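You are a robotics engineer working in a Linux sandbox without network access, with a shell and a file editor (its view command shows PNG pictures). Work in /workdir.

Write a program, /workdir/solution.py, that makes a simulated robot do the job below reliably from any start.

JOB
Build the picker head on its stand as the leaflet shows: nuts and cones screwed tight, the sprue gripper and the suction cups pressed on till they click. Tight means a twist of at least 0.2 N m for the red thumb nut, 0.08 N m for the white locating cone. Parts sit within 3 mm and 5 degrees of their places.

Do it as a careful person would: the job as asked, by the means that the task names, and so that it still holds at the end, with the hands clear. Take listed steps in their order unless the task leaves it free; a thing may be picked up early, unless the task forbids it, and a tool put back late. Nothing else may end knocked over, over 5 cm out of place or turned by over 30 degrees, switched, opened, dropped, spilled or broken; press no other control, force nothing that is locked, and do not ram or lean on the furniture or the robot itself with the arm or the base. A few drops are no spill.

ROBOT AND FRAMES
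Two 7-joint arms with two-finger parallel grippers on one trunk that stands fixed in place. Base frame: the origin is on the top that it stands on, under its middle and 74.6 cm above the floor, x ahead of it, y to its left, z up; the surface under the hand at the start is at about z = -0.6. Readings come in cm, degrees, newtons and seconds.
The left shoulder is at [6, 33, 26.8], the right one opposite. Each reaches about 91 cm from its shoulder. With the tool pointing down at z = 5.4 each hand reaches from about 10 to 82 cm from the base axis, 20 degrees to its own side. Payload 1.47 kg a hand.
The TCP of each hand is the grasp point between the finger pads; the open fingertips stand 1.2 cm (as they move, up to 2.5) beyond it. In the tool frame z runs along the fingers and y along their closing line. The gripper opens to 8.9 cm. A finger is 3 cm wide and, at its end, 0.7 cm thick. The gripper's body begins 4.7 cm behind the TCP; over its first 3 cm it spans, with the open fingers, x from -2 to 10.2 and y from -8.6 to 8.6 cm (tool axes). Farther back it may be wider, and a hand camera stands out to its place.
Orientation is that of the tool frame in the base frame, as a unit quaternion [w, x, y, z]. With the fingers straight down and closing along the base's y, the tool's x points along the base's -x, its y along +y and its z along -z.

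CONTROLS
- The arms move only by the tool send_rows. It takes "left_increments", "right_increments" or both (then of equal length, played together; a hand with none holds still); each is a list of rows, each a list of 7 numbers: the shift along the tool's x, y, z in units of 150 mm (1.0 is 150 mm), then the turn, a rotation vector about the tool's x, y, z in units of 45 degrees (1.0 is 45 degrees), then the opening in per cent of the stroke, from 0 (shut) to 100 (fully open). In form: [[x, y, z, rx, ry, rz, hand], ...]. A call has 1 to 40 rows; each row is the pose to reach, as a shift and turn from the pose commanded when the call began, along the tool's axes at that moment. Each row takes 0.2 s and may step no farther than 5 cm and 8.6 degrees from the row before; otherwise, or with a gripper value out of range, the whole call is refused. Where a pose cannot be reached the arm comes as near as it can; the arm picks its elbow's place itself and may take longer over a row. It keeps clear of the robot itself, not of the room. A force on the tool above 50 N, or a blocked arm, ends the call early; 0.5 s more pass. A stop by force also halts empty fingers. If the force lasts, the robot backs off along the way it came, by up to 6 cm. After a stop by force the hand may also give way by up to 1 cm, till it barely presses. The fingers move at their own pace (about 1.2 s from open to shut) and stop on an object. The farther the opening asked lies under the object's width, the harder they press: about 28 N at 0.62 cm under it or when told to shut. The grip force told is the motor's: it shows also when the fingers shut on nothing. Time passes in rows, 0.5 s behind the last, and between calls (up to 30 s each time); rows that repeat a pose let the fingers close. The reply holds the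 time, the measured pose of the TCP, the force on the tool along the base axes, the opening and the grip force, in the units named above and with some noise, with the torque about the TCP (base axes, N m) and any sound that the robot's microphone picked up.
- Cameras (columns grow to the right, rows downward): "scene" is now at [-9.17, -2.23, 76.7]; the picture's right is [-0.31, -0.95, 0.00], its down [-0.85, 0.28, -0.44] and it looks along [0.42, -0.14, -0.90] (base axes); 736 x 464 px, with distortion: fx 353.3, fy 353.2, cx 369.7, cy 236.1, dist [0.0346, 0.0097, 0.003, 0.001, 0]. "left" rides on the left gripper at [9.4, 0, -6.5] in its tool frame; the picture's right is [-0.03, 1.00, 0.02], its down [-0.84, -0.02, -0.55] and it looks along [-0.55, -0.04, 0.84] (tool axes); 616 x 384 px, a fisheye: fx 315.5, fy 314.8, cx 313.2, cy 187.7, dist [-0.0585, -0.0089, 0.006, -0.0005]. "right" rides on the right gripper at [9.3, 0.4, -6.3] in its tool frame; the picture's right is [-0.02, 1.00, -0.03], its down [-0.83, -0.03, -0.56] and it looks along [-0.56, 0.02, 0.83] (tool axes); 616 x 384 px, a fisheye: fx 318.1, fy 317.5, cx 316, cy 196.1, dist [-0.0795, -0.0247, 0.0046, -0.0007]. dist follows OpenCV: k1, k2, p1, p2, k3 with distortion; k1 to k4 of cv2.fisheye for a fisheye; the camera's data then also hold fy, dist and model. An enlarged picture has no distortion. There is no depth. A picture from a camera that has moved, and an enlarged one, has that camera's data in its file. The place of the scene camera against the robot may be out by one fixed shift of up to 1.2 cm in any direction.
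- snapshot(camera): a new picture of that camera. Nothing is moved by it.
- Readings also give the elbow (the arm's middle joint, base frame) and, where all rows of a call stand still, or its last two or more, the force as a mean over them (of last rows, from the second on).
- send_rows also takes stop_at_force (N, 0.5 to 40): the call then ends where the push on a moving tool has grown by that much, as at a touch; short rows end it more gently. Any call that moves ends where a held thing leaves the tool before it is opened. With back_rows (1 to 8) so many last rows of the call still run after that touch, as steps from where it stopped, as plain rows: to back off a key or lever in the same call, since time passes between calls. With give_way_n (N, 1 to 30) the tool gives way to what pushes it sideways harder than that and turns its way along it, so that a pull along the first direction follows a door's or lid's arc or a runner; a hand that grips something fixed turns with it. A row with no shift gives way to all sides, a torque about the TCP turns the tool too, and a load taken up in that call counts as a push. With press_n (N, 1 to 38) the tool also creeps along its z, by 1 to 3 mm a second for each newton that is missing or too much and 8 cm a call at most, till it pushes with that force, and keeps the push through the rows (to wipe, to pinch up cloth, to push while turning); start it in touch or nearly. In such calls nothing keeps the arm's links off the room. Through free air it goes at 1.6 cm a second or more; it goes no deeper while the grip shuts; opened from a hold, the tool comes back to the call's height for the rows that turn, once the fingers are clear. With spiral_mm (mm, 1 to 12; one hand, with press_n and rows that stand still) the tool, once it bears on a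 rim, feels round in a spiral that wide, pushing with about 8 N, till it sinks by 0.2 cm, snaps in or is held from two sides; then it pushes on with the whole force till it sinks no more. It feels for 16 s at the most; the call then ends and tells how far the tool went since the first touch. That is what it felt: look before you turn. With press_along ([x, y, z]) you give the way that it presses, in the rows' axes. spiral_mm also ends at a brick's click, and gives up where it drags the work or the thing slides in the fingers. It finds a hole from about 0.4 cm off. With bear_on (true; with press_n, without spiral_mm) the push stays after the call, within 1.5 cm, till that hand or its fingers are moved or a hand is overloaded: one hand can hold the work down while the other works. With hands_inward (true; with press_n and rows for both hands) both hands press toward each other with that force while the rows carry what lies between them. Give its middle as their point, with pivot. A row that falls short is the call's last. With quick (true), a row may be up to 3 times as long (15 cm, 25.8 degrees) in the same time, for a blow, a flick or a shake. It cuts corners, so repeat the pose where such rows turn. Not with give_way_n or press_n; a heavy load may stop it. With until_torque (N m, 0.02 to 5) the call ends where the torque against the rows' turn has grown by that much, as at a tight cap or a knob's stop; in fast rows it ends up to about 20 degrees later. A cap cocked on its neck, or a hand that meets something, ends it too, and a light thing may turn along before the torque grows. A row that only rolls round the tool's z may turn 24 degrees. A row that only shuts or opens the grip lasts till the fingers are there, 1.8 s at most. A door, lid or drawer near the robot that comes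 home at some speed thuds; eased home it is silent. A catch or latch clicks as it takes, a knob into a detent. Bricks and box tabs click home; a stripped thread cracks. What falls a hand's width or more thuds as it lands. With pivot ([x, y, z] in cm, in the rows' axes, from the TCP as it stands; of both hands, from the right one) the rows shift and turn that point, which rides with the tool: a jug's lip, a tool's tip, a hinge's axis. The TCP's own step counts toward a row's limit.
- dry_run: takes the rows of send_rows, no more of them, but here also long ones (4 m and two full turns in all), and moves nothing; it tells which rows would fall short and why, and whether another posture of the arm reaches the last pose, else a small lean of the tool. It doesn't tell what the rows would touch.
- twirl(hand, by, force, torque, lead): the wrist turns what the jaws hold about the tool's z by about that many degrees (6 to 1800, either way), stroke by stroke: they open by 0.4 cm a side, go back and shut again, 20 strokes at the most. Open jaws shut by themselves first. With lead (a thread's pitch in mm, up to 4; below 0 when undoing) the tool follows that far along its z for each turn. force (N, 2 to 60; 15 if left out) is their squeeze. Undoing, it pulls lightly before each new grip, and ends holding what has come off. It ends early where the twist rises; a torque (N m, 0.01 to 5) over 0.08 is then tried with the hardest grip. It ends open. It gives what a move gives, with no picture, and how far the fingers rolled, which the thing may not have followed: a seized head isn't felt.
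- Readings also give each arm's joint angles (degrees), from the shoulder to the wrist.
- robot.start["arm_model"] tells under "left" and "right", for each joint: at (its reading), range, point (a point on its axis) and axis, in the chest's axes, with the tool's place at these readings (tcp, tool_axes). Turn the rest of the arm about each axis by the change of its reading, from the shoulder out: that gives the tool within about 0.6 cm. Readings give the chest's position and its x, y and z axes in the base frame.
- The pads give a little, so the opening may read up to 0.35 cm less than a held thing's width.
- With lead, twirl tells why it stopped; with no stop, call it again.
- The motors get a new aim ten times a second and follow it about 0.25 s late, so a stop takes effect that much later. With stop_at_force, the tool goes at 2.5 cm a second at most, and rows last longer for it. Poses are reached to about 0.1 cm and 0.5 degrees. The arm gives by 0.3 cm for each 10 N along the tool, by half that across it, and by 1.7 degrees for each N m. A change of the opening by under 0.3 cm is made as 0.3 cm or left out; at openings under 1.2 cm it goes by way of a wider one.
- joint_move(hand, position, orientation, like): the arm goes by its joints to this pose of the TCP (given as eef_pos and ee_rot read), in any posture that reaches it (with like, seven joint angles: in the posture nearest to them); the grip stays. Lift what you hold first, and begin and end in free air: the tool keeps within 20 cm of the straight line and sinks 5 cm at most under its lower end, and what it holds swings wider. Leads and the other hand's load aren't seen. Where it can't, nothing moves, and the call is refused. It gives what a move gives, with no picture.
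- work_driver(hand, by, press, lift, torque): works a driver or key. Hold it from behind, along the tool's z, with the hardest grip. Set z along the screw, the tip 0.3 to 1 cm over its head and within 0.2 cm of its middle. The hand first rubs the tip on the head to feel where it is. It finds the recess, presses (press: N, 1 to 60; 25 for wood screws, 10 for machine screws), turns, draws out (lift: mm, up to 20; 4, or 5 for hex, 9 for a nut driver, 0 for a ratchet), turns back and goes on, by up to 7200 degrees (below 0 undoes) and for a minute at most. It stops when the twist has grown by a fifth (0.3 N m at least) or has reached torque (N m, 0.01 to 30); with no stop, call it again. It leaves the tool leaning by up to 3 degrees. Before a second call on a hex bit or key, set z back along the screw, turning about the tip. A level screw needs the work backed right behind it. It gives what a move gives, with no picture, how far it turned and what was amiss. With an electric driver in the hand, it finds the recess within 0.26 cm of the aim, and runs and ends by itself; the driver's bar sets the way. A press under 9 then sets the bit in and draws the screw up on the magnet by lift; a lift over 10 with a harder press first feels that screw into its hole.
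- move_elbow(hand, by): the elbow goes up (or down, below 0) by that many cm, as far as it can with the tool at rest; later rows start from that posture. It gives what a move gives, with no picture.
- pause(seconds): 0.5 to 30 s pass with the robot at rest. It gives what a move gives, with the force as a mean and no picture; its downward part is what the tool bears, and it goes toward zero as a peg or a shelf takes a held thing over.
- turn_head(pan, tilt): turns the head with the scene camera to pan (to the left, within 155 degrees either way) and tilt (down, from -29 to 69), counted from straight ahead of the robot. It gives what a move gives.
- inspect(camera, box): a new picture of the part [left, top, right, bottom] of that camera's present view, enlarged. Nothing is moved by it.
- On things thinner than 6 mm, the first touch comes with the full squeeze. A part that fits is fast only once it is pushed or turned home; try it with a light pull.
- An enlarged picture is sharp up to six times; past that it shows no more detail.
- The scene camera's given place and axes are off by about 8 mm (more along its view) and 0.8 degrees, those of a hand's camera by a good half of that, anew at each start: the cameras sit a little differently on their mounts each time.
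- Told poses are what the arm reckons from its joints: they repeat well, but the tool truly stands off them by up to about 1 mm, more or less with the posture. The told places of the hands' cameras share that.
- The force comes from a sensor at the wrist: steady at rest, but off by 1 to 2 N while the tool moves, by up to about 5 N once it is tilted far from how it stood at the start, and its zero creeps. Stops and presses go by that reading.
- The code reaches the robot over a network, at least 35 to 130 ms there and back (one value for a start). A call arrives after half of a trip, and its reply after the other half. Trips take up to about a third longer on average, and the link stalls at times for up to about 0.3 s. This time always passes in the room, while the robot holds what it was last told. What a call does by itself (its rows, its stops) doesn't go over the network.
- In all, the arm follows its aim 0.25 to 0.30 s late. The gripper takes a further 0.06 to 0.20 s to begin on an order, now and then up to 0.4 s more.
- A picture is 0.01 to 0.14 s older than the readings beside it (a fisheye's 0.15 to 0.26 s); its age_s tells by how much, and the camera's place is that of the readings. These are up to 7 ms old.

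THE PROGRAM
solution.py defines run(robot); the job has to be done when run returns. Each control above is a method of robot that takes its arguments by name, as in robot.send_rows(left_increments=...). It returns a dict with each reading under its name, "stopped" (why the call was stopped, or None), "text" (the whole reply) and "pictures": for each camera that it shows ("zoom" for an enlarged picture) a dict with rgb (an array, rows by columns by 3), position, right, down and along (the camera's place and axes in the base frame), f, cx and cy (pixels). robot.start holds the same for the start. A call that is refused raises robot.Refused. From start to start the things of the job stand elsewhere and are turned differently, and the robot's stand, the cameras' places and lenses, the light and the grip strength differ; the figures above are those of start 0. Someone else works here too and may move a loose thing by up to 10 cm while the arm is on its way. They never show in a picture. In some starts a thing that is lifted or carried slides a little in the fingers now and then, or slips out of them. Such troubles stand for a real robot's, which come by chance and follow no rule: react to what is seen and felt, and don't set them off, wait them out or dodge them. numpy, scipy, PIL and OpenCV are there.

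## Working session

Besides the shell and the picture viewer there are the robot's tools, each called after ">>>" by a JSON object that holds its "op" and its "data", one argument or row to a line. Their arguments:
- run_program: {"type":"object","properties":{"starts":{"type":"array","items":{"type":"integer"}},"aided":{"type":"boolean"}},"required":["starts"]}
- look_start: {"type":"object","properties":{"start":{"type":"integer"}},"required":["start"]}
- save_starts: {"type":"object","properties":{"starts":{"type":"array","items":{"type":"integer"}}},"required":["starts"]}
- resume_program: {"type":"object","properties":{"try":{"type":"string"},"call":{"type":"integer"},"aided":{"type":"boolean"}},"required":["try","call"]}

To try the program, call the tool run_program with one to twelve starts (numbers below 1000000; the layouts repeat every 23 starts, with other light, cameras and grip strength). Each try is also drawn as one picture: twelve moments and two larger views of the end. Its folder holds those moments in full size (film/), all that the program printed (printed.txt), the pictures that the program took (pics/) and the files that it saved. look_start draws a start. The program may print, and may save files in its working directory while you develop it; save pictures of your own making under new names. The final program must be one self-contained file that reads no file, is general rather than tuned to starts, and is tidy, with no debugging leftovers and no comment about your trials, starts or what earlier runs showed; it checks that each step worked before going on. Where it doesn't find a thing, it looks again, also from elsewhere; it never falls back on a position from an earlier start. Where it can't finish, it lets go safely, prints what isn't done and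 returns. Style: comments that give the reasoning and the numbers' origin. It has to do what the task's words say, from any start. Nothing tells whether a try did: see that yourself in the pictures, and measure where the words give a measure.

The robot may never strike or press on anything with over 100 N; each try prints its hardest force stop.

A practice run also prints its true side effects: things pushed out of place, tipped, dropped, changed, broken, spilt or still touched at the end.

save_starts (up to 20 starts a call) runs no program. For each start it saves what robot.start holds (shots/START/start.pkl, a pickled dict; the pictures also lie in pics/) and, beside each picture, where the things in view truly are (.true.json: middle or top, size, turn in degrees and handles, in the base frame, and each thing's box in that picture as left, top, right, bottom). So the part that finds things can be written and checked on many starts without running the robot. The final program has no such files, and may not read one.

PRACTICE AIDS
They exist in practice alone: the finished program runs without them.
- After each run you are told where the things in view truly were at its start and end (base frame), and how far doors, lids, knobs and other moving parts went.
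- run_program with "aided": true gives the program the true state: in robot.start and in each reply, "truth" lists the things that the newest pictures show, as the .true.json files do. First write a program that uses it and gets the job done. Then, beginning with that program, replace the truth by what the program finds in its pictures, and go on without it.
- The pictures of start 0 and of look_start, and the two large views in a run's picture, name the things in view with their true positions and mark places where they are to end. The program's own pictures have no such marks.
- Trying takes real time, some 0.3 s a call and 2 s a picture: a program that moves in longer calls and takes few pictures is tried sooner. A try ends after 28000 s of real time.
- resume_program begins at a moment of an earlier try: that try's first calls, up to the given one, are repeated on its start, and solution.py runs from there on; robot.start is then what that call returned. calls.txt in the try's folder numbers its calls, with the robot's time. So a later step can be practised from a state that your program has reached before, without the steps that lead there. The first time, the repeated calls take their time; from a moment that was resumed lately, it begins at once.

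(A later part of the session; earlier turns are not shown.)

```bash
cd /workdir; cat src/e_finding.py src/d_arm.py
```

```text
# ---------------------------------------------------------- finding things

class Chart:
    """A grid over the bench on which pictures are laid, as if seen from straight above."""

    def __init__(self, views, low, high, cell, known=()):
        self.views, self.cell = views, cell
        self.places = lattice(*(np.arange(a, b, cell) for a, b in zip(low[:2], high[:2])), [0])[:, :, 0]
        self.masks = [view.uncovered(known) for view in views]
        self.free = np.ones(self.places.shape[:2], bool)      # not taken up by a known thing
        self.on_bench = self.free.copy()
        self.layers = {}

    def layer(self, colour, level):
        """For each view, how much each place shows of a colour and how well it is seen."""
        for view, mask in zip(self.views, self.masks):
            pixels = view.project(self.places + level * Z)
            steepness = unit(view.pose.p - self.places - level * Z)[..., 2]
            yield sample(view.colours[colour], pixels), sample(mask, pixels) * steepness ** 4

    def mean(self, colour, level):
        key = colour, round(2 * level) / 2
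        if key not in self.layers:
            shown, seen = np.swapaxes(list(self.layer(*key)), 0, 1)
            self.layers[key] = (shown * seen).sum(0) / (seen.sum(0) + 1e-3)
        return self.layers[key] * self.free

    def hidden(self, level, share=0.01):
        """The places at a level through which under this share of the pictures show the bench."""
        shown, seen = np.swapaxes(list(self.layer("bench", level)), 0, 1)
        seen = seen > 0.01
        return ((seen & (shown > 0.3)).sum(0) < share * seen.sum(0)) & self.free & self.on_bench

    def cross_out(self, body, margin):
        """Leave out the places that a body takes up, at any height."""
        near = norm((self.places - body.middle)[..., :2], axis=-1) < body.radius + margin
        heights = body.skin(max(body.radius / 8, 0.4))[:, 2]
        for z in np.linspace(heights.min(), heights.max(), 5):
            self.free[near] &= body.distance(self.places[near] + z * Z, margin + 0.1) > margin

    def match(self, body, image, level, yaws):
        """Where a layer best fills a body's section at a level and leaves its rim empty.
        The body is given at x = y = 0. Gives the merit, at most 1, and the body at that place."""
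        steps = np.arange(0, body.radius + norm(body.middle[:2]) + 1.5, self.cell)
        patch = lattice(*[np.r_[-steps[:0:-1], steps]] * 2, [level])[:, :, 0]
        gap = replace(body, shape=Shape(body.shape.solids[:1])).distance(patch, 9)
        inside, rim = gap < 0.05, (gap > 0.3) & (gap < 0.9 + body.radius / 12)
        kernel = (inside / inside.sum() - rim / rim.sum()).astype(np.float32)
        image, found = image.astype(np.float32), []
        for yaw in yaws:
            spin = cv2.getRotationMatrix2D((len(steps) - 1,) * 2, float(yaw), 1)
            merit = cv2.filter2D(image, -1, cv2.warpAffine(kernel, spin, kernel.shape),
                                 borderType=cv2.BORDER_CONSTANT) * self.on_bench
            found.append((merit.max(), yaw, merit.argmax()))
        merit, yaw, index = max(found)
        return merit, body.at(Pose(turn(Z, yaw), self.places.reshape(-1, 3)[index]) @ body.pose)


def find_bench(views):
    """The bench top as a thin slab whose x points to its far edge."""
    chart = Chart(views, (-60, -120), (110, 120), 1.0)
    shown = ndimage.binary_opening(chart.mean("bench", 0) > 0.8, iterations=2)
    labels, _ = ndimage.label(ndimage.binary_closing(shown, iterations=2))
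    large = (labels > 0) & (np.bincount(labels.ravel())[labels] > 120)
    middle, (size_x, size_y), yaw = cv2.minAreaRect(chart.places[large][:, :2].astype(np.float32))
    if size_x > size_y:
        size_x, size_y, yaw = size_y, size_x, yaw + 90
    return fixed(Box(size_x, size_y, -1, 0), pose=Pose(turn(Z, wrap(2 * yaw) / 2), (*middle, 0)))


def inset(bench, points):
    """How far inside the bench's outline points lie."""
    return (bench.shape.half - abs(bench.pose.local(points)))[..., :2].min(-1)


def bench_chart(views, bench, cell, known):
    corners = bench.skin(200)
    chart = Chart(views, corners.min(0) - 2, corners.max(0) + 2, cell, [*MAST, *ARM_PLUGS, *known])
    chart.on_bench = inset(bench, chart.places) > 1.5
    for foot in ARM_FEET:
        chart.free &= norm(chart.places - foot.pose.p, axis=-1) > 8
    return chart


def find_leaflet(views, bench, level):
    chart = bench_chart(views, bench, 1.0, [])
    merit, leaflet = chart.match(Body(LEAFLET_SHAPE, Pose(p=level * Z)), chart.hidden(level),
                                 level + 0.1, range(0, 180, 2))
    if merit < 0.35:
        return None
    guesses = [replace(leaflet.spun(yaw), scale=scale)
               for yaw in spaced(-4.5, 4.5, 1.5) for scale in spaced(0.92, 1.08, 0.02)]
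    views = [view.only("bench") for view in views]
    leaflet = search_body(views, guesses, 4.5, 0.5)
    return fit_body(views, leaflet, [1, 1, 0.01, 0.01, 0.01, 2], reach=0.8)[0]


def find_stand(views, bench, known):
    """The stand's rough place: the one dark square of its size."""
    chart = bench_chart(views, bench, 0.5, [*ARM_FEET, *known])
    merit, stand = chart.match(Body(STAND, Pose(p=4 * Z)), chart.mean("dark", 3.5), 3.5, range(0, 90, 5))
    if merit < 0.25:
        return None
    guesses = [stand.spun(quarter + yaw) for quarter in (0, 90) for yaw in range(-15, 16, 3)]
    return search_body(views, guesses, 2, 0.4)


def sight_stand(view, stand, quarters):
    """The stand as one close picture shows it: its place, and its outline on the edges there."""
    fits = []
    for quarter in quarters:
        guesses = [replace(stand.spun(quarter + yaw), scale=stand.scale * factor)
                   for yaw in spaced(-3, 3, 1.5) for factor in spaced(0.88, 1.12, 0.03)]
        body = search_body([view], guesses, 1.8, 0.2)
        fits.append(fit_body([view], body, [1, 1, 1, 1.5, 1.5, 2], reach=0.3))
    body, share = max(fits, key=lambda fit: fit[1])
    return (body, Outline(view, body, view.own_bodies).match(3)) if share > 0.35 else (stand, None)


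def adjust_cameras(outlines, stand, cameras, top=None):
    """Fit the stand's place and size and the cameras' seats to all outlines at once. Each
    picture may have been taken 0.5 mm off its told place. `top` is the plate's felt height."""
    def unpack(x):
        pose = Pose(turn(Z, heading(stand.pose.R[:, 0]) + x[3]), start + x[:3])
        fixes = [Pose().nudged(step) for step in x[5:17].reshape(2, 6)]
        return Body(STAND, pose, 1 + x[4]), fixes, x[17:].reshape(-1, 3)

    def misses(x):
        body, fixes, slips = unpack(x)
        return np.concatenate([
            o.misses(body, (o.view.told @ fixes[cameras.index(o.view.camera)]).shifted(slip))
            for o, slip in zip(outlines, slips)])

    start = np.array([*stand.pose.p[:2], stand.pose.p[2] if top is None else top])
    spread = np.r_[2, 2, 1 if top is None else 0.02, 3, 0.1, [0.5] * 12, [0.05] * 3 * len(outlines)]
    x, weights = np.zeros(len(spread)), np.concatenate([o.weights for o in outlines]) / 10
    for tolerance in (100, 30, 10, 3, 1.5, 1):
        x = robust_fit(misses, weights * tolerance ** 2, x, spread, tolerance)
    stand, fixes, _ = unpack(x)
    for camera, fix in zip(cameras, fixes):
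        camera.fix = fix
    return stand


def resting_parts(kind, scale, level):
    """A part in each of its resting poses, with its grip point over x = y = 0."""
    for R in kind.rests:
        part = Part(kind.shape, Pose(R), scale, kind)
        yield part.shifted(-part.grip_point).resting_on(level)


def match_part(chart, part):
    yaws = [0] if part.spins_freely else range(0, 180, 3) if part.kind is RAIL else range(0, 360, 10)
    level = part.grip_point[2]
    return chart.match(part, chart.mean(part.kind.colour, level), level, yaws)


def fit_resting(views, part, span, others):
    """A resting part's exact place and the share of its outline seen, from a rough place. A part
    that lies gets a second fit, turned end for end."""
    step = max(0.1, 1.2 / max(view.pixels_per_cm(part.middle) for view in views))
    swing = np.degrees(0.7 / part.radius)
    yaws = [0] if part.spins_freely else spaced(-swing, swing, swing / 3)
    fits = []
    for end in (0, 180) if 45 < part.lean < 135 and part.kind is not RAIL else (0,):
        body = search_body(views, [part.swung(end + yaw) for yaw in yaws], span, step, others)
        spread = [0.3, 0.3, 0.02, 0.05, 0.05, 0.01 if part.spins_freely else 4]
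        fits.append(fit_body(views, body, spread, others, reach=2 * step))
    return fits


def best_views(views, body, others, count=3):
    """The views that show the most of a body, and from nearest."""
    def worth(view):
        points = body.skin(1.5)
        seen = view.shows(view.project(points)) & in_sight(points, view.pose.p, others)
        return seen.mean() * view.pixels_per_cm(body.middle) * sample(
            view.unhidden, view.project(points)[None]).mean()

    return sorted(views, key=worth)[-count:]


def pick_out(chart, kind, scale, level, others):
    """How sure the most likely part of a kind on a chart is, by colour and edges, and that part."""
    matches = [match_part(chart, part) for part in resting_parts(kind, scale, level)]
    best, found = max(merit for merit, _ in matches), [(0, None)]
    for rest, (merit, part) in enumerate(matches):
        if merit > max(0.7 * best, 0.15):
            fits = fit_resting(best_views(chart.views, part, others), part, 0.8, others)
            # Where the pictures leave it open, a part more likely lies in its steadiest way.
            found += [(merit / 2 + share - 0.1 * (rest > 0), fitted) for fitted, share in fits]
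    return max(found, key=lambda pair: pair[0])


class Haze:
    """How well pictures agree on a part's colour at each point in space. It serves to find a
    dropped part, which may lie on or against anything."""

    def __init__(self, views, kind, known):
        self.views, self.kind, self.known = views, kind, known
        hiding = [body for body in known if body.shape not in (STAND, STAND_FOOT, ARM_FOOT)]
        alike = [body for body in hiding if getattr(body, "kind", kind).colour == kind.colour]
        # A pixel that a known thing covers speaks neither for the part nor against it.
        self.images = [np.maximum(view.colours[kind.colour] * view.uncovered(alike),
                                  0.35 * (1 - view.uncovered(hiding))) for view in views]

    def __call__(self, points):
        return np.mean([sample(image, view.project(points))
                        for view, image in zip(self.views, self.images)], 0)

    def peaks(self, low, high):
        """The places in a box where the colour is densest, the best first."""
        points = lattice(*(np.arange(a, b, 0.5) for a, b in zip(low, high)))
        haze = ndimage.gaussian_filter([self(plane) for plane in points], 1.3)
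        tops = (haze == ndimage.maximum_filter(haze, 11)) & (haze > 0.4)
        return list(points[tops][np.argsort(-haze[tops])])

    def part_at(self, place, scale):
        """The part at a peak, and the share of its outline seen. Many random attitudes each creep
        to where they fill the colour best; the edges then choose among them."""
        shape, random, count = self.kind.shape, np.random.default_rng(0), 300
        skin = scale * (shape.solids[0].skin(0.9) - shape.middle)
        turns = Rotation.random(count, random).as_matrix()
        places, merits = np.tile(place, (count, 1)), np.zeros(count)
        for size in np.geomspace(1.5, 0.1, 120):
            twists = random.normal(0, size / norm(shape.half), (count, 3))
            new_turns = Rotation.from_rotvec(twists).as_matrix() @ turns
            new_places = places + random.normal(0, size / 2, (count, 3))
            merit = self(skin @ new_turns.transpose(0, 2, 1) + new_places[:, None]).mean(1)
            k = merit > merits
            turns[k], places[k], merits[k] = new_turns[k], new_places[k], merit[k]
        guesses = [Part(shape, Pose(turns[k], places[k]) @ Pose(p=-scale * shape.middle), scale,
                        self.kind) for k in np.argsort(-merits)[:120]]
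        found = [search_body(self.views, guesses[k::8], 0.45, 0.15, self.known, (X, Y, Z))
                 for k in range(8)]
        for reach in (0.4, 0.25):
            part, share = max((fit_body(self.views, part, [0.5] * 3 + [20] * 3, self.known, reach=reach)
                               for part in found), key=lambda fit: fit[1])
            found = [part, part.swung(180, part.pose.R[:, 0])]
        return part, share


class Clutter:
    """Whatever else stands on the bench: the space that few pictures see through."""

    def __init__(self, chart, level, parts):
        footprint = ndimage.binary_opening(chart.hidden(level, 0.4), np.ones((2, 2)))
        heights = np.cumprod([chart.hidden(level + z, 0.2) for z in range(1, 10)], 0).sum(0)
        heights = ndimage.maximum_filter(heights * footprint, 5)
        # Round a part, only what is clearly taller than it counts.
        for part in parts:
            chart.cross_out(part, 2)
        footprint &= chart.free | (heights > 7)
        # What is 9 cm high may have a top too thin to show, like an aerial.
        heights = footprint * np.where(heights < 9, heights + 2, TALLEST_THING - 7)
        filled = heights[..., None] > np.arange(TALLEST_THING)
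        self.field = ndimage.distance_transform_edt(~np.pad(filled, 12)).astype(np.float32) - 0.5
        self.corner = chart.places[0, 0] + level * Z - 12
        self.middle, self.radius = self.corner, np.inf

    def distance(self, points, within):
        cells = np.moveaxis(points - self.corner, -1, 0)
        return np.minimum(ndimage.map_coordinates(self.field, cells, order=1, cval=within), within)
# ---------------------------------------------------------------- the arms

def between(corners, step, degrees):
    """Poses along straight lines from the first corner (left out) through the others."""
    poses = []
    for a, b in zip(corners, corners[1:]):
        count = max(norm(b.p - a.p) / step, norm(turn_vector(a.R.T @ b.R)) / degrees, 1)
        poses += [a.towards(b, share) for share in np.linspace(0, 1, int(np.ceil(count)) + 1)[1:]]
    return poses


class Trouble(Exception):
    """A step did not go as planned. With `look_again`, things may lie elsewhere now."""

    def __init__(self, what, look_again=True):
        super().__init__(what)
        self.look_again = look_again


class NoRoom(Trouble):
    """No plan keeps the margins."""


class Link:
    """The line to the robot; it keeps the newest readings and counts the clicks heard."""

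    def __init__(self, robot):
        self.robot, self.readings, self.clicks = robot, dict(robot.start), 0

    def __call__(self, control, **arguments):
        try:
            reply = getattr(self.robot, control)(**arguments)
        except self.robot.Refused as refusal:
            raise Trouble(f"the robot refused: {refusal}", look_again=False) from refusal
        self.readings.update(reply)
        self.clicks += any(line.startswith("heard") and ("snap" in line or "click" in line)
                           for line in reply["text"].splitlines())
        return reply


class Arm:
    def __init__(self, link, name):
        self.link, self.name = link, name
        start = link.robot.start
        model, chest = start["arm_model"][name], np.array(start["chest position"])
        self.zero = np.array(model["at"])
        self.limits = np.array(model["range"]) + np.outer([5, 3, 5, 1, 5, 5, 8], [1, -1])
        self.points, self.axes = np.array(model["point"]) + chest, unit(np.array(model["axis"]))
        self.tool = Pose(np.array(model["tool_axes"]).T, model["tcp"] + chest)
        upright, points, axes = self.forward(np.zeros(7))
        self.shoulder, self.senses = points[0], np.sign(axes.sum(1))
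        self.links = points[3] - points[0], points[5] - points[3], upright.p - points[5]
        self.opening = FULL_OPENING
        self.load = None                                  # the part held, in the tool's frame
        self.trail = []                                   # the postures that it has swung from
        self.inward = -np.sign(self.shoulder[1])          # the arms are mirror images
        self.camera = Camera()
        self.lens = View(start["pictures"][name], self.camera)
        self.mount = self.pose.inverse() @ self.lens.told

    def reading(self, what):
        return np.array(self.link.readings[f"{self.name}_{what}"], float)

    @property
    def pose(self):
        w, x, y, z = self.reading("ee_rot")
        return Pose(Rotation.from_quat([x, y, z, w]).as_matrix(), self.reading("eef_pos"))

    @property
    def joints(self):
        return self.reading("joint angles")

    @property
    def width(self):
        return float(self.reading("gripper_width"))

    def forward(self, joints):
        """The tool's pose, and a point and the direction of each joint's axis."""
        R, shift, points, axes = np.eye(3), np.zeros(3), [], []
        for point, axis, angle in zip(self.points, self.axes, joints - self.zero):
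            points.append(R @ point + shift)
            axes.append(R @ axis)
            R = R @ turn(axis, angle)
            shift = points[-1] - R @ point
        return Pose(R, shift) @ self.tool, np.array(points), np.array(axes)

    def balls(self, joints):
        """Balls that fill the arm: its column, its upper arm, its forearm and its wrist."""
        tool, points, axes = self.forward(joints)
        axes = axes * self.senses[:, None]
        shoulder, elbow, wrist = points[1::2]
        out, up, across, on = axes[1] * self.inward, axes[2], -axes[3] * self.inward, axes[4]

        def chain(radius, *corners):
            return balls(np.vstack([spaced(a, b, 4.1) for a, b in zip(corners, corners[1:])]), radius)

        return (chain(5, shoulder - 24 * Z, shoulder),
                chain(5.3, shoulder - out, shoulder + 8 * out, shoulder + 8 * out + 15 * up,
                      shoulder + 13 * up, shoulder + 22 * up),
                chain(4.9, elbow - 2 * across, elbow + 7 * across, wrist + 6 * across - 24 * on,
                      wrist - 20 * on, wrist - 10 * on),
                chain(4.2, wrist - 8 * on, wrist + 4 * axes[5], wrist - 4 * axes[5], wrist,
                      tool(-25 * Z), tool(-17 * Z)))

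    def posture(self, goal):
        """Joint angles for a pose with the elbow straight up and the wrist least bent, or None.

        Each angle of the last joint fixes the wrist's place and so the arm's triangle. The
        right one is where the forearm stands square to the axis of the sixth joint."""
        upper, fore, hand = self.links
        l1, l2 = norm(upper), norm(fore)

        def solve(q7):
            x6 = -np.cos(q7)[:, None] * goal.R[:, 0] + np.sin(q7)[:, None] * goal.R[:, 1]
            y6 = -np.sin(q7)[:, None] * goal.R[:, 0] - np.cos(q7)[:, None] * goal.R[:, 1]
            x, y, z = (goal.p - hand[2] * goal.axis - hand[0] * x6 - self.shoulder).T
            q1, slope, span = np.arctan2(y, x), np.arctan2(np.hypot(x, y), z), norm([x, y, z], axis=0)
            c1, c2 = ((a * a + span ** 2 - b * b) / (2 * a * span) for a, b in ((l1, l2), (l2, l1)))
            q2 = slope - np.arccos(np.clip(c1, -1, 1)) - np.arctan2(upper[0], upper[2])
            lean = slope + np.arccos(np.clip(c2, -1, 1)) - np.arctan2(fore[0], fore[2])
            x4 = np.c_[np.cos(lean) * np.cos(q1), np.cos(lean) * np.sin(q1), -np.sin(lean)]
            z4 = np.c_[np.sin(lean) * np.cos(q1), np.sin(lean) * np.sin(q1), np.cos(lean)]
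            q5 = np.arctan2(-(x4 * y6).sum(1), y6[:, 1] * np.cos(q1) - y6[:, 0] * np.sin(q1))
            q6 = np.arctan2(-(z4 * x6).sum(1), z4 @ goal.axis)
            joints = np.degrees([q1, q2, 0 * q1, lean - q2, q5, q6, q7]).T * self.senses
            return joints, (z4 * y6).sum(1), c1 < 0.995

        grid = np.linspace(-np.pi, np.pi, 91)
        skew = solve(grid)[1]
        k = np.flatnonzero(skew[:-1] * skew[1:] <= 0)
        joints, skew, reached = solve(grid[k] + (grid[1] - grid[0]) * skew[k] / (skew[k] - skew[k + 1]))
        free = (joints > self.limits[:, 0]) & (joints < self.limits[:, 1])
        joints = joints[reached & free.all(1) & (abs(skew) < 0.02) & (abs(joints[:, 4]) < 115)]
        return joints[abs(joints[:, 4]).argmin()] if len(joints) else None

    def perch(self, bearing, reach, height, yaw=0):
        """A pose with the fingers down, by its bearing and its reach from this arm's column.
        At yaw 0 the camera is on the far side, and the last joint in the middle of its range."""
        return Pose(pointing_down(bearing + 180 + yaw),
                    [*(self.shoulder + reach * toward(bearing))[:2], height])

    def rows(self, poses):
        here, percent = self.pose.inverse(), 100 * self.opening / FULL_OPENING
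        return [[*(by.p / 15).tolist(), *(turn_vector(by.R) / 45).tolist(), percent]
                for by in (here @ pose for pose in poses)]

    def send(self, rows, **options):
        return self.link("send_rows", **{f"{self.name}_increments": rows}, **options)

    def follow(self, corners, step=3.0, **options):
        """Through the poses in straight lines, `step` cm or 7 degrees a row at most."""
        poses = between([self.pose, *corners], step, 7)
        # 24 rows turn by less than half a turn, so a row's rotation vector is never in doubt.
        for k in range(0, len(poses), 24):
            reply = self.send(self.rows(poses[k:k + 24]), **options)
            if reply["stopped"]:
                break
        return reply

    def slide(self, goal, step=2.0, **options):
        return self.follow([goal], step, **options)

    def stay(self, count=1, **options):
        return self.send([[0.0] * 6 + [100 * self.opening / FULL_OPENING]] * count, **options)

    def set_opening(self, opening):
        self.opening = float(np.clip(opening, 0, FULL_OPENING))
        return self.stay()

    def is_gripping(self):
        """Empty fingers reach the opening asked and stop pressing; even a soft cup takes 5 N.
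        Rubber may spring back for a moment, so slack fingers get time to close again."""
        for _ in range(3):
            if self.reading("grasp_force") > 2:
                return True
            self.stay(2)
        return False

    def bear_down(self, most):
        """Push by about 2 N more at each step; tells whether it came to a click or to that force.
        The loaded arm also gives sideways, by 2 mm for each 10 N. That would tip the work, so
        each step steers it back."""
        start, clicks, rows = self.pose, self.link.clicks, []
        for _ in range(36):
            rows += self.rows([Pose(start.R, [*start.p[:2], self.pose.p[2] - 0.15])])
            if self.send(rows[-1:])["stopped"]:
                return self.link.clicks > clicks
            is_done = self.link.clicks > clicks or self.reading("contact_force")[2] > most
            if is_done or self.pose.p[2] < start.p[2] - 1:
                break
        # Rows count from the pose commanded, not from the one reached: all steps are taken back.
        back = -np.sum(rows, 0)[:6]
        self.send([[*(share * back).tolist(), rows[0][6]] for share in (0.3, 0.6, 1)])
        return is_done

    def swing(self, joints):
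        """Straight through the joints' space, in legs so short that the robot takes no detour.
        Rows would let the elbow drift, so they serve only where a leg is refused."""
        start = self.joints
        self.trail.append(start)
        count = int(abs(joints - start)[:6].max() / 45) + 1
        for leg in np.linspace(start, joints, 6 * count + 1)[1:].reshape(count, 6, 7):
            poses = [self.forward(step)[0] for step in leg]
            x, y, z, w = Rotation.from_matrix(poses[-1].R).as_quat().tolist()
            try:
                reply = self.link("joint_move", hand=self.name, position=poses[-1].p.tolist(),
                                  orientation=[w, x, y, z], like=leg[-1].tolist())
            except Trouble:
                reply = self.follow(poses)
            self.check_arrival(reply, poses[-1])

    def glide(self, goal, step=2.0):
        """A straight move through free air."""
        self.check_arrival(self.slide(goal, step), goal)

    def check_arrival(self, reply, goal):
        self.check_grip()
        if reply["stopped"] or norm(self.pose.p - goal.p) > 1:
            raise Trouble(f"the {self.name} arm was held up", look_again=bool(reply["stopped"]))

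    def check_grip(self):
        if self.load and not self.is_gripping():
            name, self.load = self.load.kind.name, None
            raise Trouble(f"the {name} left the fingers")

    def can_follow(self, corners):
        """The robot's own word on a straight way, by its model of itself."""
        rows = self.rows(between([self.pose, *corners], 3, 20))
        reply = self.link("dry_run", **{f"{self.name}_increments": rows})
        return "would fall short" not in reply["text"]

    def picture(self, point=None, radius=None):
        """A picture from this hand, enlarged to a ball about a point if one is given."""
        if point is None:
            return self.link("snapshot", camera=self.name)["pictures"][self.name]
        local = (self.pose @ self.mount @ self.camera.fix).local(point)
        half = np.clip(self.lens.focal[0] * np.arctan(radius / norm(local)), 40, 190)
        middle = np.clip(self.lens.pixels(local), half, self.lens.size - half)
        box = np.r_[middle - half, middle + half].astype(int).tolist()
        return self.link("inspect", camera=self.name, box=box)["pictures"]["zoom"]
```

```bash
cd /workdir; cat src/b_shapes.py; cat mdbg.py; cat x9.py main.py; cat lg.py
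```

```text
# --------------------------------------------------------------- the parts
# Sizes are in cm, measured from enlarged pictures. The whole kit shares one
# scale factor, which is measured on the stand.

PLATE_HEIGHT = 4.4           # the stand's plate over the bench; its top is the stand's z = 0
RAIL_Y, CONE_X, DOWEL_X, STEM_X = 4.8, 4.4, 3.6, 7.4
STUD_HEIGHT, CONE_STUD_HEIGHT, DOWEL_HEIGHT = 3.95, 1.2, 1.0
SIDES = (-1, 1)


def pin(radius, height, at, count):
    return Lathe([(radius, 0), (radius, height - 0.09), (radius - 0.09, height)], at, count, [0, 2])


PLATE = Box(11.2, 12.4, -1.4, 0, counts=(30, 30, 3))
STAND = Shape([PLATE,
               *(pin(0.39, STUD_HEIGHT, (0, s * RAIL_Y), 24) for s in SIDES),
               *(pin(0.3, CONE_STUD_HEIGHT, (s * CONE_X, 0), 16) for s in SIDES),
               *(pin(0.295, DOWEL_HEIGHT, (s * DOWEL_X, t * RAIL_Y), 16)
                 for s in SIDES for t in SIDES)],
              [Pocket(2.1, 2.7, 0)])
STAND_FOOT = Shape([Box(12.2, 13.3, -PLATE_HEIGHT, -3.6), Box(11.2, 12.4, -3.6, -1.4)])



def rails_at(*ys, on=None):
    holes = [(0, 0.43), *((s * x, r) for x, r in ((DOWEL_X, 0.325), (STEM_X, 0.53)) for s in SIDES)]
    solids = [Box(17.6, 2.2, 0, 2, (0, y), (30, 6, 4)) for y in ys]
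    marks = [Hole((x, y, z), r) for x, r in holes for y in ys for z in (0, 2)]
    return Shape([*on.solids, *solids], [*on.marks, *marks]) if on else Shape(solids, marks)


RAIL_SHAPE, STAND_WITH_RAILS = rails_at(0), rails_at(-RAIL_Y, RAIL_Y, on=STAND)
NUT_SHAPE = Shape([Lathe([(0.8, 0), (0.8, 0.52), (1.26, 0.52), (1.26, 1.6)], count=48, rims=[0, 2, 3])],
                  [Hole((0, 0, z), 0.43, 40) for z in (0, 1.6)])
CONE_SHAPE = Shape([Lathe([(1, 0), (1, 3.8), (0.8, 3.8), (0.8, 4.8), (0.2, 6.6)], count=48,
                          rims=[0, 1, 4])], [Hole((0, 0, 0), 0.33)])
SPRUE_SHAPE = Shape([Box(2, 2.6, 0, 4.6, counts=(10, 14, 20)),
                     *(Box(0.9, 0.6, 4.6, 7, (0, s * 0.7), (4, 3, 8)) for s in SIDES)])
STEM_SHAPE = Shape([Lathe([(0.5, 0), (0.5, 2.4), (0.85, 2.4), (0.85, 3.74), (0.81, 3.78),
                           (0.35, 3.78), (0.35, 4.5), (0.255, 4.7)], count=40, rims=[0, 2, 4, 5, 7])])
CUP_SHAPE = Shape([Lathe([(0.95, 0), (0.95, 0.9), (1.2, 1.17), (0.97, 1.45), (1.2, 1.75),
                          (0.97, 2.0), (1.3, 2.43)], count=56, rims=[0, 2, 4, 6])])
RACK_SHAPE = Shape([Box(17, 4, 0, 2.8, counts=(30, 8, 4))])
LEAFLET_SHAPE = Shape([Tent(43.5, 20, 27.5)])
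TALLEST_THING = 30           # the leaflet at its largest


@dataclass(frozen=True, eq=False)
class Kind:
    """A kind of part. Its z points up as it is mounted; the fingers close along its y."""
    name: str
    shape: Shape
    colour: str
    seats: tuple                 # places of its origin, in the stand's frame
    entry: float                 # its height over the seat where it first meets its mate
    grip_z: float                # the height on it of the middle of the grip
    tip_z: float                 # and of the fingertips, in a grip from above
    rests: tuple                 # the ways it can lie, as turns from upright; the steadiest first

    @property
    def is_round(self):
        return isinstance(self.shape.solids[0], Lathe)


def corner_seats(z):
    return tuple((s * STEM_X, t * RAIL_Y, z) for s in SIDES for t in SIDES)


UPRIGHT, LYING, UPSIDE_DOWN = (turn(Y, lean) for lean in (0, 90, 180))
RAIL = Kind("rail", RAIL_SHAPE, "pale", tuple((0, s * RAIL_Y, 0) for s in SIDES),
            entry=STUD_HEIGHT, grip_z=1.2, tip_z=0.5, rests=(UPRIGHT, turn(X, 90)))
NUT = Kind("thumb nut", NUT_SHAPE, "red", tuple((0, s * RAIL_Y, 2) for s in SIDES),
           entry=STUD_HEIGHT - 2, grip_z=1.0, tip_z=0.42, rests=(UPRIGHT, LYING, UPSIDE_DOWN))
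CONE = Kind("locating cone", CONE_SHAPE, "pale", tuple((s * CONE_X, 0, 0) for s in SIDES),
            entry=CONE_STUD_HEIGHT, grip_z=2.8, tip_z=2.3, rests=(LYING, UPRIGHT))
SPRUE = Kind("sprue gripper", SPRUE_SHAPE, "brass", ((0, 0, -0.9),),
             entry=0.9, grip_z=3.2, tip_z=3.0, rests=(LYING, UPRIGHT, LYING @ turn(Z, 90)))
STEM = Kind("cup stem", STEM_SHAPE, "brass", corner_seats(-0.4),
            entry=2.4, grip_z=3.1, tip_z=2.65, rests=(UPRIGHT, turn(Y, 86)))
CUP = Kind("suction cup", CUP_SHAPE, "blue", corner_seats(3.4),
           entry=0.9, grip_z=1.4, tip_z=0.5, rests=(UPRIGHT, turn(Y, 85), UPSIDE_DOWN))
KINDS = (RAIL, NUT, CONE, SPRUE, STEM, CUP)          # in the leaflet's order

# The twist asked (N m), half as much again as the job's since the wrist also feels rubbing,
# and the thread's pitch (mm).
TIGHT = {NUT: (0.3, 1.25), CONE: (0.14, 1.0)}
CLICKING = (SPRUE, CUP)
# Lower than this over its seat, a part has found its way: between `entry` and its thread or catch.
SLIDES_TO = {RAIL: 0.35, NUT: 1.15, CONE: 0.75, SPRUE: 0.8, STEM: 0.4, CUP: 0.5}


@dataclass(eq=False)
class Part(Body):
    kind: Kind = None

    @property
    def grip_point(self):
        return self.point(Z * self.kind.grip_z)

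    @property
    def size(self):
        return 2 * self.scale * self.shape.half

    @property
    def lean(self):
        return angle_between(self.pose.axis, Z)

    @property
    def spins_freely(self):
        """Whether it stands so straight that the fingers may close on it from any side."""
        return self.kind.is_round and self.size[2] * norm(self.pose.axis[:2]) < 0.8

    @cached_property
    def bottom(self):
        return self.skin(0.4)[:, 2].min()

    @property
    def upward(self):
        """The direction that will point up once it has come to rest, by the least tipping."""
        spins = [180 - heading(self.pose.R[2])] if self.kind.is_round else [0, 180]
        return max((self.pose.R @ (rest @ turn(Z, spin))[2]
                    for rest in self.kind.rests for spin in spins), key=lambda up: up[2])

    def swung(self, degrees, axis=Z):
        """Turned about the middle of its main piece, the one that bears its colour."""
        about = self.point(self.shape.solids[0].middle)
        return self.at(self.pose.turned(turn(axis, degrees), about))

    def settled(self, level):
        return self.at(self.pose.turned(turn_onto(self.upward, Z), self.middle)).resting_on(level)


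# --------------------------------------------------------------- the robot
# Its outline is measured from pictures that each hand took of the rest.

def fixed(*solids, pose=Pose()):
    return Body(Shape(solids), pose)


MAST = [fixed(Lathe([(5.4, -1), (5.4, 5.5), (4, 7.5)]), Box(21.2, 5.4, 7.5, 10.3, (-2.4, 0))),
        fixed(Box(2.4, 2.4, 0, 60), Box(14, 14, 60, 76), pose=Pose(turn(Y, -12), 9 * Z))]
ARM_FOOT = Shape([Box(16.4, 13, -1, 0), Lathe([(6.3, 0), (6.3, 1.2)])])
ARM_FEET = [Body(ARM_FOOT, Pose(p=(6, 33 * s, 0))) for s in SIDES]
ARM_PLUGS = [fixed(Box(7, 7, 0, 6, (-7.5, 0)), pose=foot.pose) for foot in ARM_FEET]
ROBOT_BASE = [*MAST, *ARM_FEET, *ARM_PLUGS]
# The robot counts the space over its feet as its body, and lets no hand in.
BARRED = [fixed(Box(16.4, 13, 0, 9), pose=foot.pose) for foot in ARM_FEET]

FULL_OPENING = 8.9
SQUEEZE = 1.0                # so far under its width, a hard part gets 28 N and a rubber cup 10 N


def fingertip(opening):
    """The tips ride on 5.5 cm links: 1.2 cm past the TCP when open, 2.5 at most."""
    return np.sqrt(5.5 ** 2 - (opening / 2 - 0.85) ** 2) - 2.97


def finger_shape(opening):
    tip, gap = fingertip(opening), opening / 2
    knuckle = 4.3 + 0.49 * opening + 0.7 * (opening > 1)
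    pieces = [(3.1, gap, gap + 0.68, tip - 4, tip),          # pad
              (1.7, gap, gap + 1.25, tip - 4, tip - 1),      # its backing
              (2.9, gap, gap + 1.7, -4.7, tip - 4),          # hinge
              (1.4, gap, (gap + knuckle) / 2 + 0.8, -4.7, tip - 5),
              (1.4, gap, min(knuckle, 8.6), -8.5, tip - 6)]
    return Shape([Box(width, y1 - y0, z0, z1, (0, s * (y0 + y1) / 2))
                  for width, y0, y1, z0, z1 in pieces for s in SIDES])


PALM = Shape([Box(4.4, 10.2, -7, -4.7, (0.2, 0)), Box(7.6, 10.2, -15, -7, (0.1, 0)),
              Box(2.6, 3.4, -12.1, -8.1, (-4.4, 0)),             # plug
              Box(3.6, 3, -10, -5.9, (9.2, 0.2)),                # camera
              Box(6, 1.6, -14.5, -8.5, (6.6, 0.2))])             # its stalk


def balls(points, radius):
    return np.c_[points, np.full(len(points), radius)]


@lru_cache(maxsize=None)
def hand_balls(opening):
    """Points on the fingers and on the rest of the hand, each with the gap that it must keep.
    The fingers are placed after a close look, so that 1.4 mm will do for them."""
    fingers = finger_shape(min(opening, FULL_OPENING)).solids
    return (np.vstack([balls(solid.skin(0.55), 0.14) for solid in fingers[:4]]),
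            np.vstack([*(balls(solid.skin(1.3), 0.6) for solid in fingers[4:]),
                       balls(PALM.skin(1.6), 0.7)]))
__name__='__main__'
import sys; ARGS=sys.argv[1:]; sys.argv[1:]=[]
exec(open('/workdir/mock.py').read()); setup(99); os.chdir('/workdir')
exec(open('/workdir/dbg.py').read())
def ms(seed,name): return load_state(f'/workdir/tmp/mock/{seed}/{name}.gz',Robot())
def plan(j,poses=(),S=8,half=30,c=None):
    """top view"""
    c=j.room.stand.middle if c is None else np.array(c); im=np.full((2*half*S,2*half*S,3),255,np.uint8); px=lambda p:(int((half-(p[1]-c[1]))*S),int((half-(p[0]-c[0]))*S))
    for b in j.room.bodies():
        col={RAIL:(150,150,150),NUT:(0,0,255),CONE:(0,160,0),SPRUE:(0,120,200),STEM:(0,200,220),CUP:(255,0,0)}.get(getattr(b,'kind',0),(60,60,60))
        for s in b.shape.solids:
            P=b.point(s.skin(.5))
            if P[:,2].min()<50: cv2.polylines(im,[cv2.convexHull(np.array([px(p) for p in P]))],1,col,1,cv2.LINE_AA)
    for T,o in poses:
        for g in j.planner.hand(T,o):
            for p in g: cv2.circle(im,px(p),0,(255,0,255),-1)
    return im
MAXT=45; _arr=Arm.check_arrival; DROP={}
def arrival(self,reply,goal):
    rng=DROP.setdefault('rng',np.random.default_rng(int(abs(JOB.link.robot.start['pictures']['left']['f'])*1000)))
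    if self.load and not reply['stopped'] and DROP.get('n',0)<6 and rng.random()<.035:
        DROP['n']=DROP.get('n',0)+1; say('TROUBLE FORCED DROP',self.load.kind.name,fmt(JOB.room.stand.pose.local(self.pose.p)))
        o=self.opening; self.set_opening(self.width+1.2); self.stay(4); self.set_opening(o)
    return _arr(self,reply,goal)
Arm.check_arrival=arrival
trace(Hands,'look_along_bench','survey','approach','go_to_any',nargs=1)
trace(Job,'calibrate','feel_plate','update_map','locate','pick','measure_load','put_down','move_aside','clear_the_stand','insert','screw_tight','press_home','inspect_seat','make_ready','recover','seek_near','nudge')
trace(Planner,'direct','moving','nudging',enter=False)
trace(Planner,'route',enter=False,nargs=1)
trace(None,'find_stand','find_leaflet','find_bench','adjust_cameras',enter=False,nargs=0)
_fit=fit_body; FITS=open('fits.pkl','wb')
def fit_body(views,body,*a,**k):
    r=_fit(views,body,*a,**k); who=sys._getframe(1).f_code.co_name
    if len(views)==1: v=views[0]; pickle.dump(dict(n=NCALL[0],who=who,kind=getattr(body,'kind',None) and body.kind.name,R=r[0].pose.R,p=r[0].pose.p,k=r[0].scale,share=r[1],cam=(v.camera.fix.R,v.camera.fix.p,v.camera.white,v.camera.bench),stand=JOB.room.stand and (JOB.room.stand.pose.R,JOB.room.stand.pose.p),level=JOB.room.level),FITS); FITS.flush()
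    if len(views)==1: say('~',who,fmt(r[0]),'moved',fmt(r[0].middle-body.middle),fmt(turn_vector(r[0].pose.R@body.pose.R.T)),'share',fmt(r[1]))
    return r
_map=Room.map_parts
def _m(self,*a): r=_map(self,*a); say('MAP',fmt(self.loose),'rack',fmt(self.rack),'level',fmt(self.level),'unsure',fmt(r)); return r
Room.map_parts=_m
_fill=Job.fill
def _f(self,seat,*a):
    say('=== FILL',len(self.room.built),fmt(seat),'call',NCALL[0]); dump_state(self,f'{OUT}/f{len(self.room.built)}.gz'); return _fill(self,seat,*a)
Job.fill=_f
class Enough(BaseException): pass
_recover=Job.recover; TROUBLES=[]; MAXT=16
def _r(self,t):
    TROUBLES.append(t)
    if len(TROUBLES)>MAXT: raise Enough
    return _recover(self,t)
Job.recover=_r
_init=Job.__init__
def _i(self,robot): globals()['JOB']=self; _init(self,robot)
Job.__init__=_i
_run=run
def run(robot):
    record('start',{},robot.start)
    try: _run(robot)
    except Enough: print('too many troubles')
    except Exception: say(traceback.format_exc()); print('EXC',traceback.format_exc()[-700:])
"""lg.py RUN            -> troubles with context
   lg.py RUN a b [all]  -> calls a..b"""
import sys,glob,re
for run in sorted(glob.glob(f'/workdir/runs/{sys.argv[1]}'+('' if '_' in sys.argv[1] else '*'))):
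    L=open(run+'/log.txt').read().split('\n')
    def short(l):
        l=re.sub(r'stopped in row \d+ \(\w+ hand\): ','',l).replace('the force on the tool changed by as much as was asked','touch').replace("{'stop_at_force': ","{s")
        return re.sub(r'^ +',lambda m:' '*(len(m.group())//2),l).replace(', ',' ').replace("'",'')[:230]
    if len(sys.argv)==2:
        print('##',run[14:]); n=0
        for l in L:
            m=re.match(r' *\. (\d+)',l); n=int(m.group(1)) if m else n
            if 'TROUBLE' in l or 'REFUSED' in l or 'thud' in l or ('STOP' in l and not any(w in l for w in('as much as was asked','rose to the torque','sank and bears'))): print(n,short(l).strip())
        print('fills',[int(l.split()[-1]) for l in L if l.startswith('=== FILL')],'spirals',sum('spiral_mm' in l for l in L),'end',n)
    else:
        n=0
        for l in L:
            m=re.match(r' *\. (\d+)',l); n=int(m.group(1)) if m else n
            if int(sys.argv[2])<=n<=int(sys.argv[3]) and (len(sys.argv)>4 or not re.search(r'joint_move(?!.*STOP)|snapshot|inspect [LR]|dry_run . \d+$|go_to_any|< route . = \(',l)): print(short(l))
```

```bash
cd /workdir; cat harness.py; cat tmp/u5.py tmp/u6.py; ls runs | tail -20; ls runs/022_start34
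```

```text
import pickle,time,traceback,sys,functools,os
OUT=os.getcwd()
LOG=open('log.txt','w'); REC=open('rec.pkl','wb'); DEPTH=[0]; NCALL=[0]; CPU=[time.process_time()]
np.set_printoptions(precision=2,suppress=True,linewidth=200)
def say(*a): print(' '*DEPTH[0]+' '.join(map(str,a)),file=LOG,flush=True)
def fmt(x):
    if isinstance(x,Part): return f'{x.kind.name.split()[-1]}@{fmt(x.middle)}/{x.lean:.0f}'
    if isinstance(x,Body): return f'body@{fmt(x.pose.p)}y{heading(x.pose.R[:,0]):.1f}k{x.scale:.3f}'
    if isinstance(x,Reach): return f'{x.arm.name[0].upper()}{fmt(x.pose)}o{x.opening:.1f}c{x.cost:.1f}'
    if isinstance(x,Pose): return f'{fmt(x.p)}y{wrap(heading(x.R[:,1])-90):.0f}p{np.degrees(np.arcsin(np.clip(x.R[2,0],-1,1))):.0f}'
    if isinstance(x,Grip): return f'G({x.yaw:.0f},{x.pitch:.0f},{x.aside})'
    if isinstance(x,Arm): return x.name[0].upper()
    if isinstance(x,View): return 'view'
    if isinstance(x,Kind): return x.name
    if isinstance(x,np.ndarray): return '['+' '.join(f'{v:.2f}' if len(x)<7 else f'{v:.0f}' for v in x.ravel()[:9])+']'
    if isinstance(x,(list,tuple)): return '('+' '.join(map(fmt,x[:16]))+')' if not (x and isinstance(x[0],View)) else f'{len(x)}views'
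    if isinstance(x,(float,np.floating)): return f'{x:.2f}'
    return str(x)[:60]
def record(control,a,r): pickle.dump((control,a,{**r,'pictures':{k:{**p,'rgb':cv2.imencode('.png',np.asarray(p['rgb'],np.uint8),[cv2.IMWRITE_PNG_COMPRESSION,1])[1]} for k,p in r.get('pictures',{}).items()}}),REC); REC.flush()
_call=Link.__call__
def _logged(self,control,**a):
    cpu=time.process_time()-CPU[0]
    h=a.get('hand') or a.get('camera') or ('left' if 'left_increments' in a else 'right' if 'right_increments' in a else '')
    opt={k:v for k,v in a.items() if k not in('hand','camera','left_increments','right_increments','position','orientation','like')}
    try: r=_call(self,control,**a)
    except Trouble as e:
        pickle.dump((control,a,str(e)),REC); REC.flush(); say('. REFUSED',control,h,a.get('position'),str(e)[:200]); CPU[0]=time.process_time(); raise
    NCALL[0]+=1
    record(control,a,r)
    t=[l for l in r['text'].split('\n') if not l.startswith(('left_','right_','chest','head','time','stopped','stops so','left joints','right joints','every row'))]
    line=[f'. {NCALL[0]}',r.get('time',''),f'cpu{cpu:.0f}' if cpu>1.5 else '',control.replace('send_rows','rows'),h[:1].upper(),len(a.get(h+'_increments',[])) or '',opt or '']
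    if control in('send_rows','joint_move','twirl'): line+=[fmt(np.array(r[h+'_eef_pos'])),'F',r[h+'_contact_force'],'w',r[h+'_gripper_width'],r[h+'_grasp_force']]
    if control in('joint_move','twirl'): line+=[fmt(np.array(r[h+'_joint angles']))]
    if control=='joint_move' and abs(np.array(r[h+'_joint angles'])-a['like']).max()>5: line+=['UNLIKE',fmt(np.array(a['like']))]
    if r['stopped']: line+=['STOP:',r['stopped'].split('; the commanded')[0]]
    if control not in('snapshot','inspect'): line+=[t or '']
    if control!='pause' or t or cpu>1.5: say(*[x for x in line if x!=''])
    CPU[0]=time.process_time()
    return r
Link.__call__=_logged
def trace(cls,*names,enter=True,nargs=9):
    for name in names:
        f=getattr(cls,name,None) if cls else globals().get(name)
        if f is None: continue
        def make(f,name):
            @functools.wraps(f)
            def g(*a,**k):
                args=' '.join(fmt(x) for x in a[bool(cls):][:nargs] if not callable(x) or isinstance(x,Pose))
                if enter: say('>',name,args)
                DEPTH[0]+=1
                try: r=f(*a,**k)
                except Trouble as e:
                    DEPTH[0]-=1
                    if not getattr(e,'said',0):
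                        say('!',name,'TROUBLE',e); e.said=1
                        if 'JOB' in globals() and not os.path.exists(f'{OUT}/t{NCALL[0]}.gz'): JOB.args=a[1:]; dump_state(JOB,f'{OUT}/t{NCALL[0]}.gz')
                    raise
                DEPTH[0]-=1
                if r is not None or not enter: say('<',name,'' if enter else args,'=',fmt(r))
                return r
            return g
        if cls: setattr(cls,name,make(f,name))
        else: globals()[name]=make(f,name)
def _named(): return {k:v for k,v in globals().items() if isinstance(v,(Kind,Shape)) and k.isupper() or isinstance(v,type) and v.__module__==Pose.__module__}
def dump_state(job,path):
    N={id(v):k for k,v in _named().items()}; N[id(job.link.robot)]='ROBOT'
    class P(pickle.Pickler):
        def persistent_id(s,o): return N.get(id(o))
    import gzip
    with gzip.open(path,'wb',1) as f: P(f).dump(job)
def load_state(path,robot=None):
    class U(pickle.Unpickler):
        def persistent_load(s,k): return robot if k=='ROBOT' else globals()[k]
    import gzip
    return U(gzip.open(path)).load()
exec(open('/workdir/mdbg.py').read())
def records(run):
    f=open(run+'/rec.pkl','rb')
    while True:
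        try: yield pickle.load(f)
        except EOFError: return
ims=[]
for spec in ARGS:
    run,ns=spec.split(':'); ns=[int(x) for x in ns.split(',')]; n=-1; last=None
    for c,a,r in records('runs/'+run):
        if isinstance(r,str): continue
        n+=1
        if c in('inspect','snapshot'): last=(n,list(r['pictures'].values())[0])
        if n in ns:
            im=cv2.imdecode(last[1]['rgb'],-1)[...,::-1]; im=cv2.resize(im,(400*im.shape[1]//im.shape[0],400),interpolation=cv2.INTER_AREA); cv2.putText(im,str(last[0]),(5,20),0,.6,(0,0,255)); ims.append(im)
cv2.imwrite('tmp/u5.png',np.hstack(ims))
exec(open('/workdir/mdbg.py').read())
def records(run):
    f=open(run+'/rec.pkl','rb')
    while True:
        try: yield pickle.load(f)
        except EOFError: return
def decode(r): return {**r,'pictures':{k:{**p,'rgb':cv2.imdecode(p['rgb'],-1)} for k,p in r['pictures'].items()}}
def zoom(j,run,N):
    n=-1;rd={}
    for c,a,r in records('runs/'+run):
        if isinstance(r,str): continue
        n+=1; rd={**rd,**r}
        if n==N:
            arm=j.arms[a['camera']=='right']; j.link.readings=rd
            v=View(list(decode(r)['pictures'].values())[0],arm.camera,[Body(finger_shape(arm.width),arm.pose)]); v.truth=r.get('truth'); return v
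if ARGS==['go']:
  ims=[]
  for run,n in(('021_start32',644),('021_start32',661),('021_start27',525)):
    j=st(run,f't{n}'); part=j.args[0]; v=zoom(j,run,n); print(fmt(part),[(t['centre'],t['yaw']) for t in v.truth if 'sprue' in t['name']],j.room.level)
    b=search_body([v],[part.swung(y) for y in spaced(-10,10,3.4)],1,.1); b2,sh=fit_body([v],b,[.3,.3,.02,.05,.05,4],reach=.2); b3,sh3=fit_body([v],b,[.3,.3,.3,3,3,4],reach=.2); print(fmt(b2),sh,fmt(b3),sh3,fmt(turn_vector(b3.pose.R@b2.pose.R.T)))
    im=cv2.resize(v.rgb[...,::-1],None,fx=2,fy=2)
    for p in Outline(v,b2).pixels: cv2.circle(im,(2*p+.5).round().astype(int),1,(0,0,255),-1)
    ims.append(im[300:1050,430:830])
  cv2.imwrite('tmp/u5.png',np.hstack(ims))
019_start48
019_start52
020_start2
020_start26
021_start23
021_start25
021_start27
021_start28
021_start29
021_start31
021_start32
021_start33
022_start23
022_start24
022_start25
022_start29
022_start3
022_start31
022_start34
022_start7
calls.txt
f0.gz
film
film.png
fits.pkl
log.txt
pics
printed.txt
rec.pkl
solution.py
t1092.gz
t1138.gz
t1143.gz
t1277.gz
t1291.gz
t1352.gz
t1583.gz
t1632.gz
t177.gz
t1906.gz
t1926.gz
t1935.gz
t2338.gz
t2488.gz
t2707.gz
t278.gz
t343.gz
t420.gz
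t514.gz
t96.gz
```

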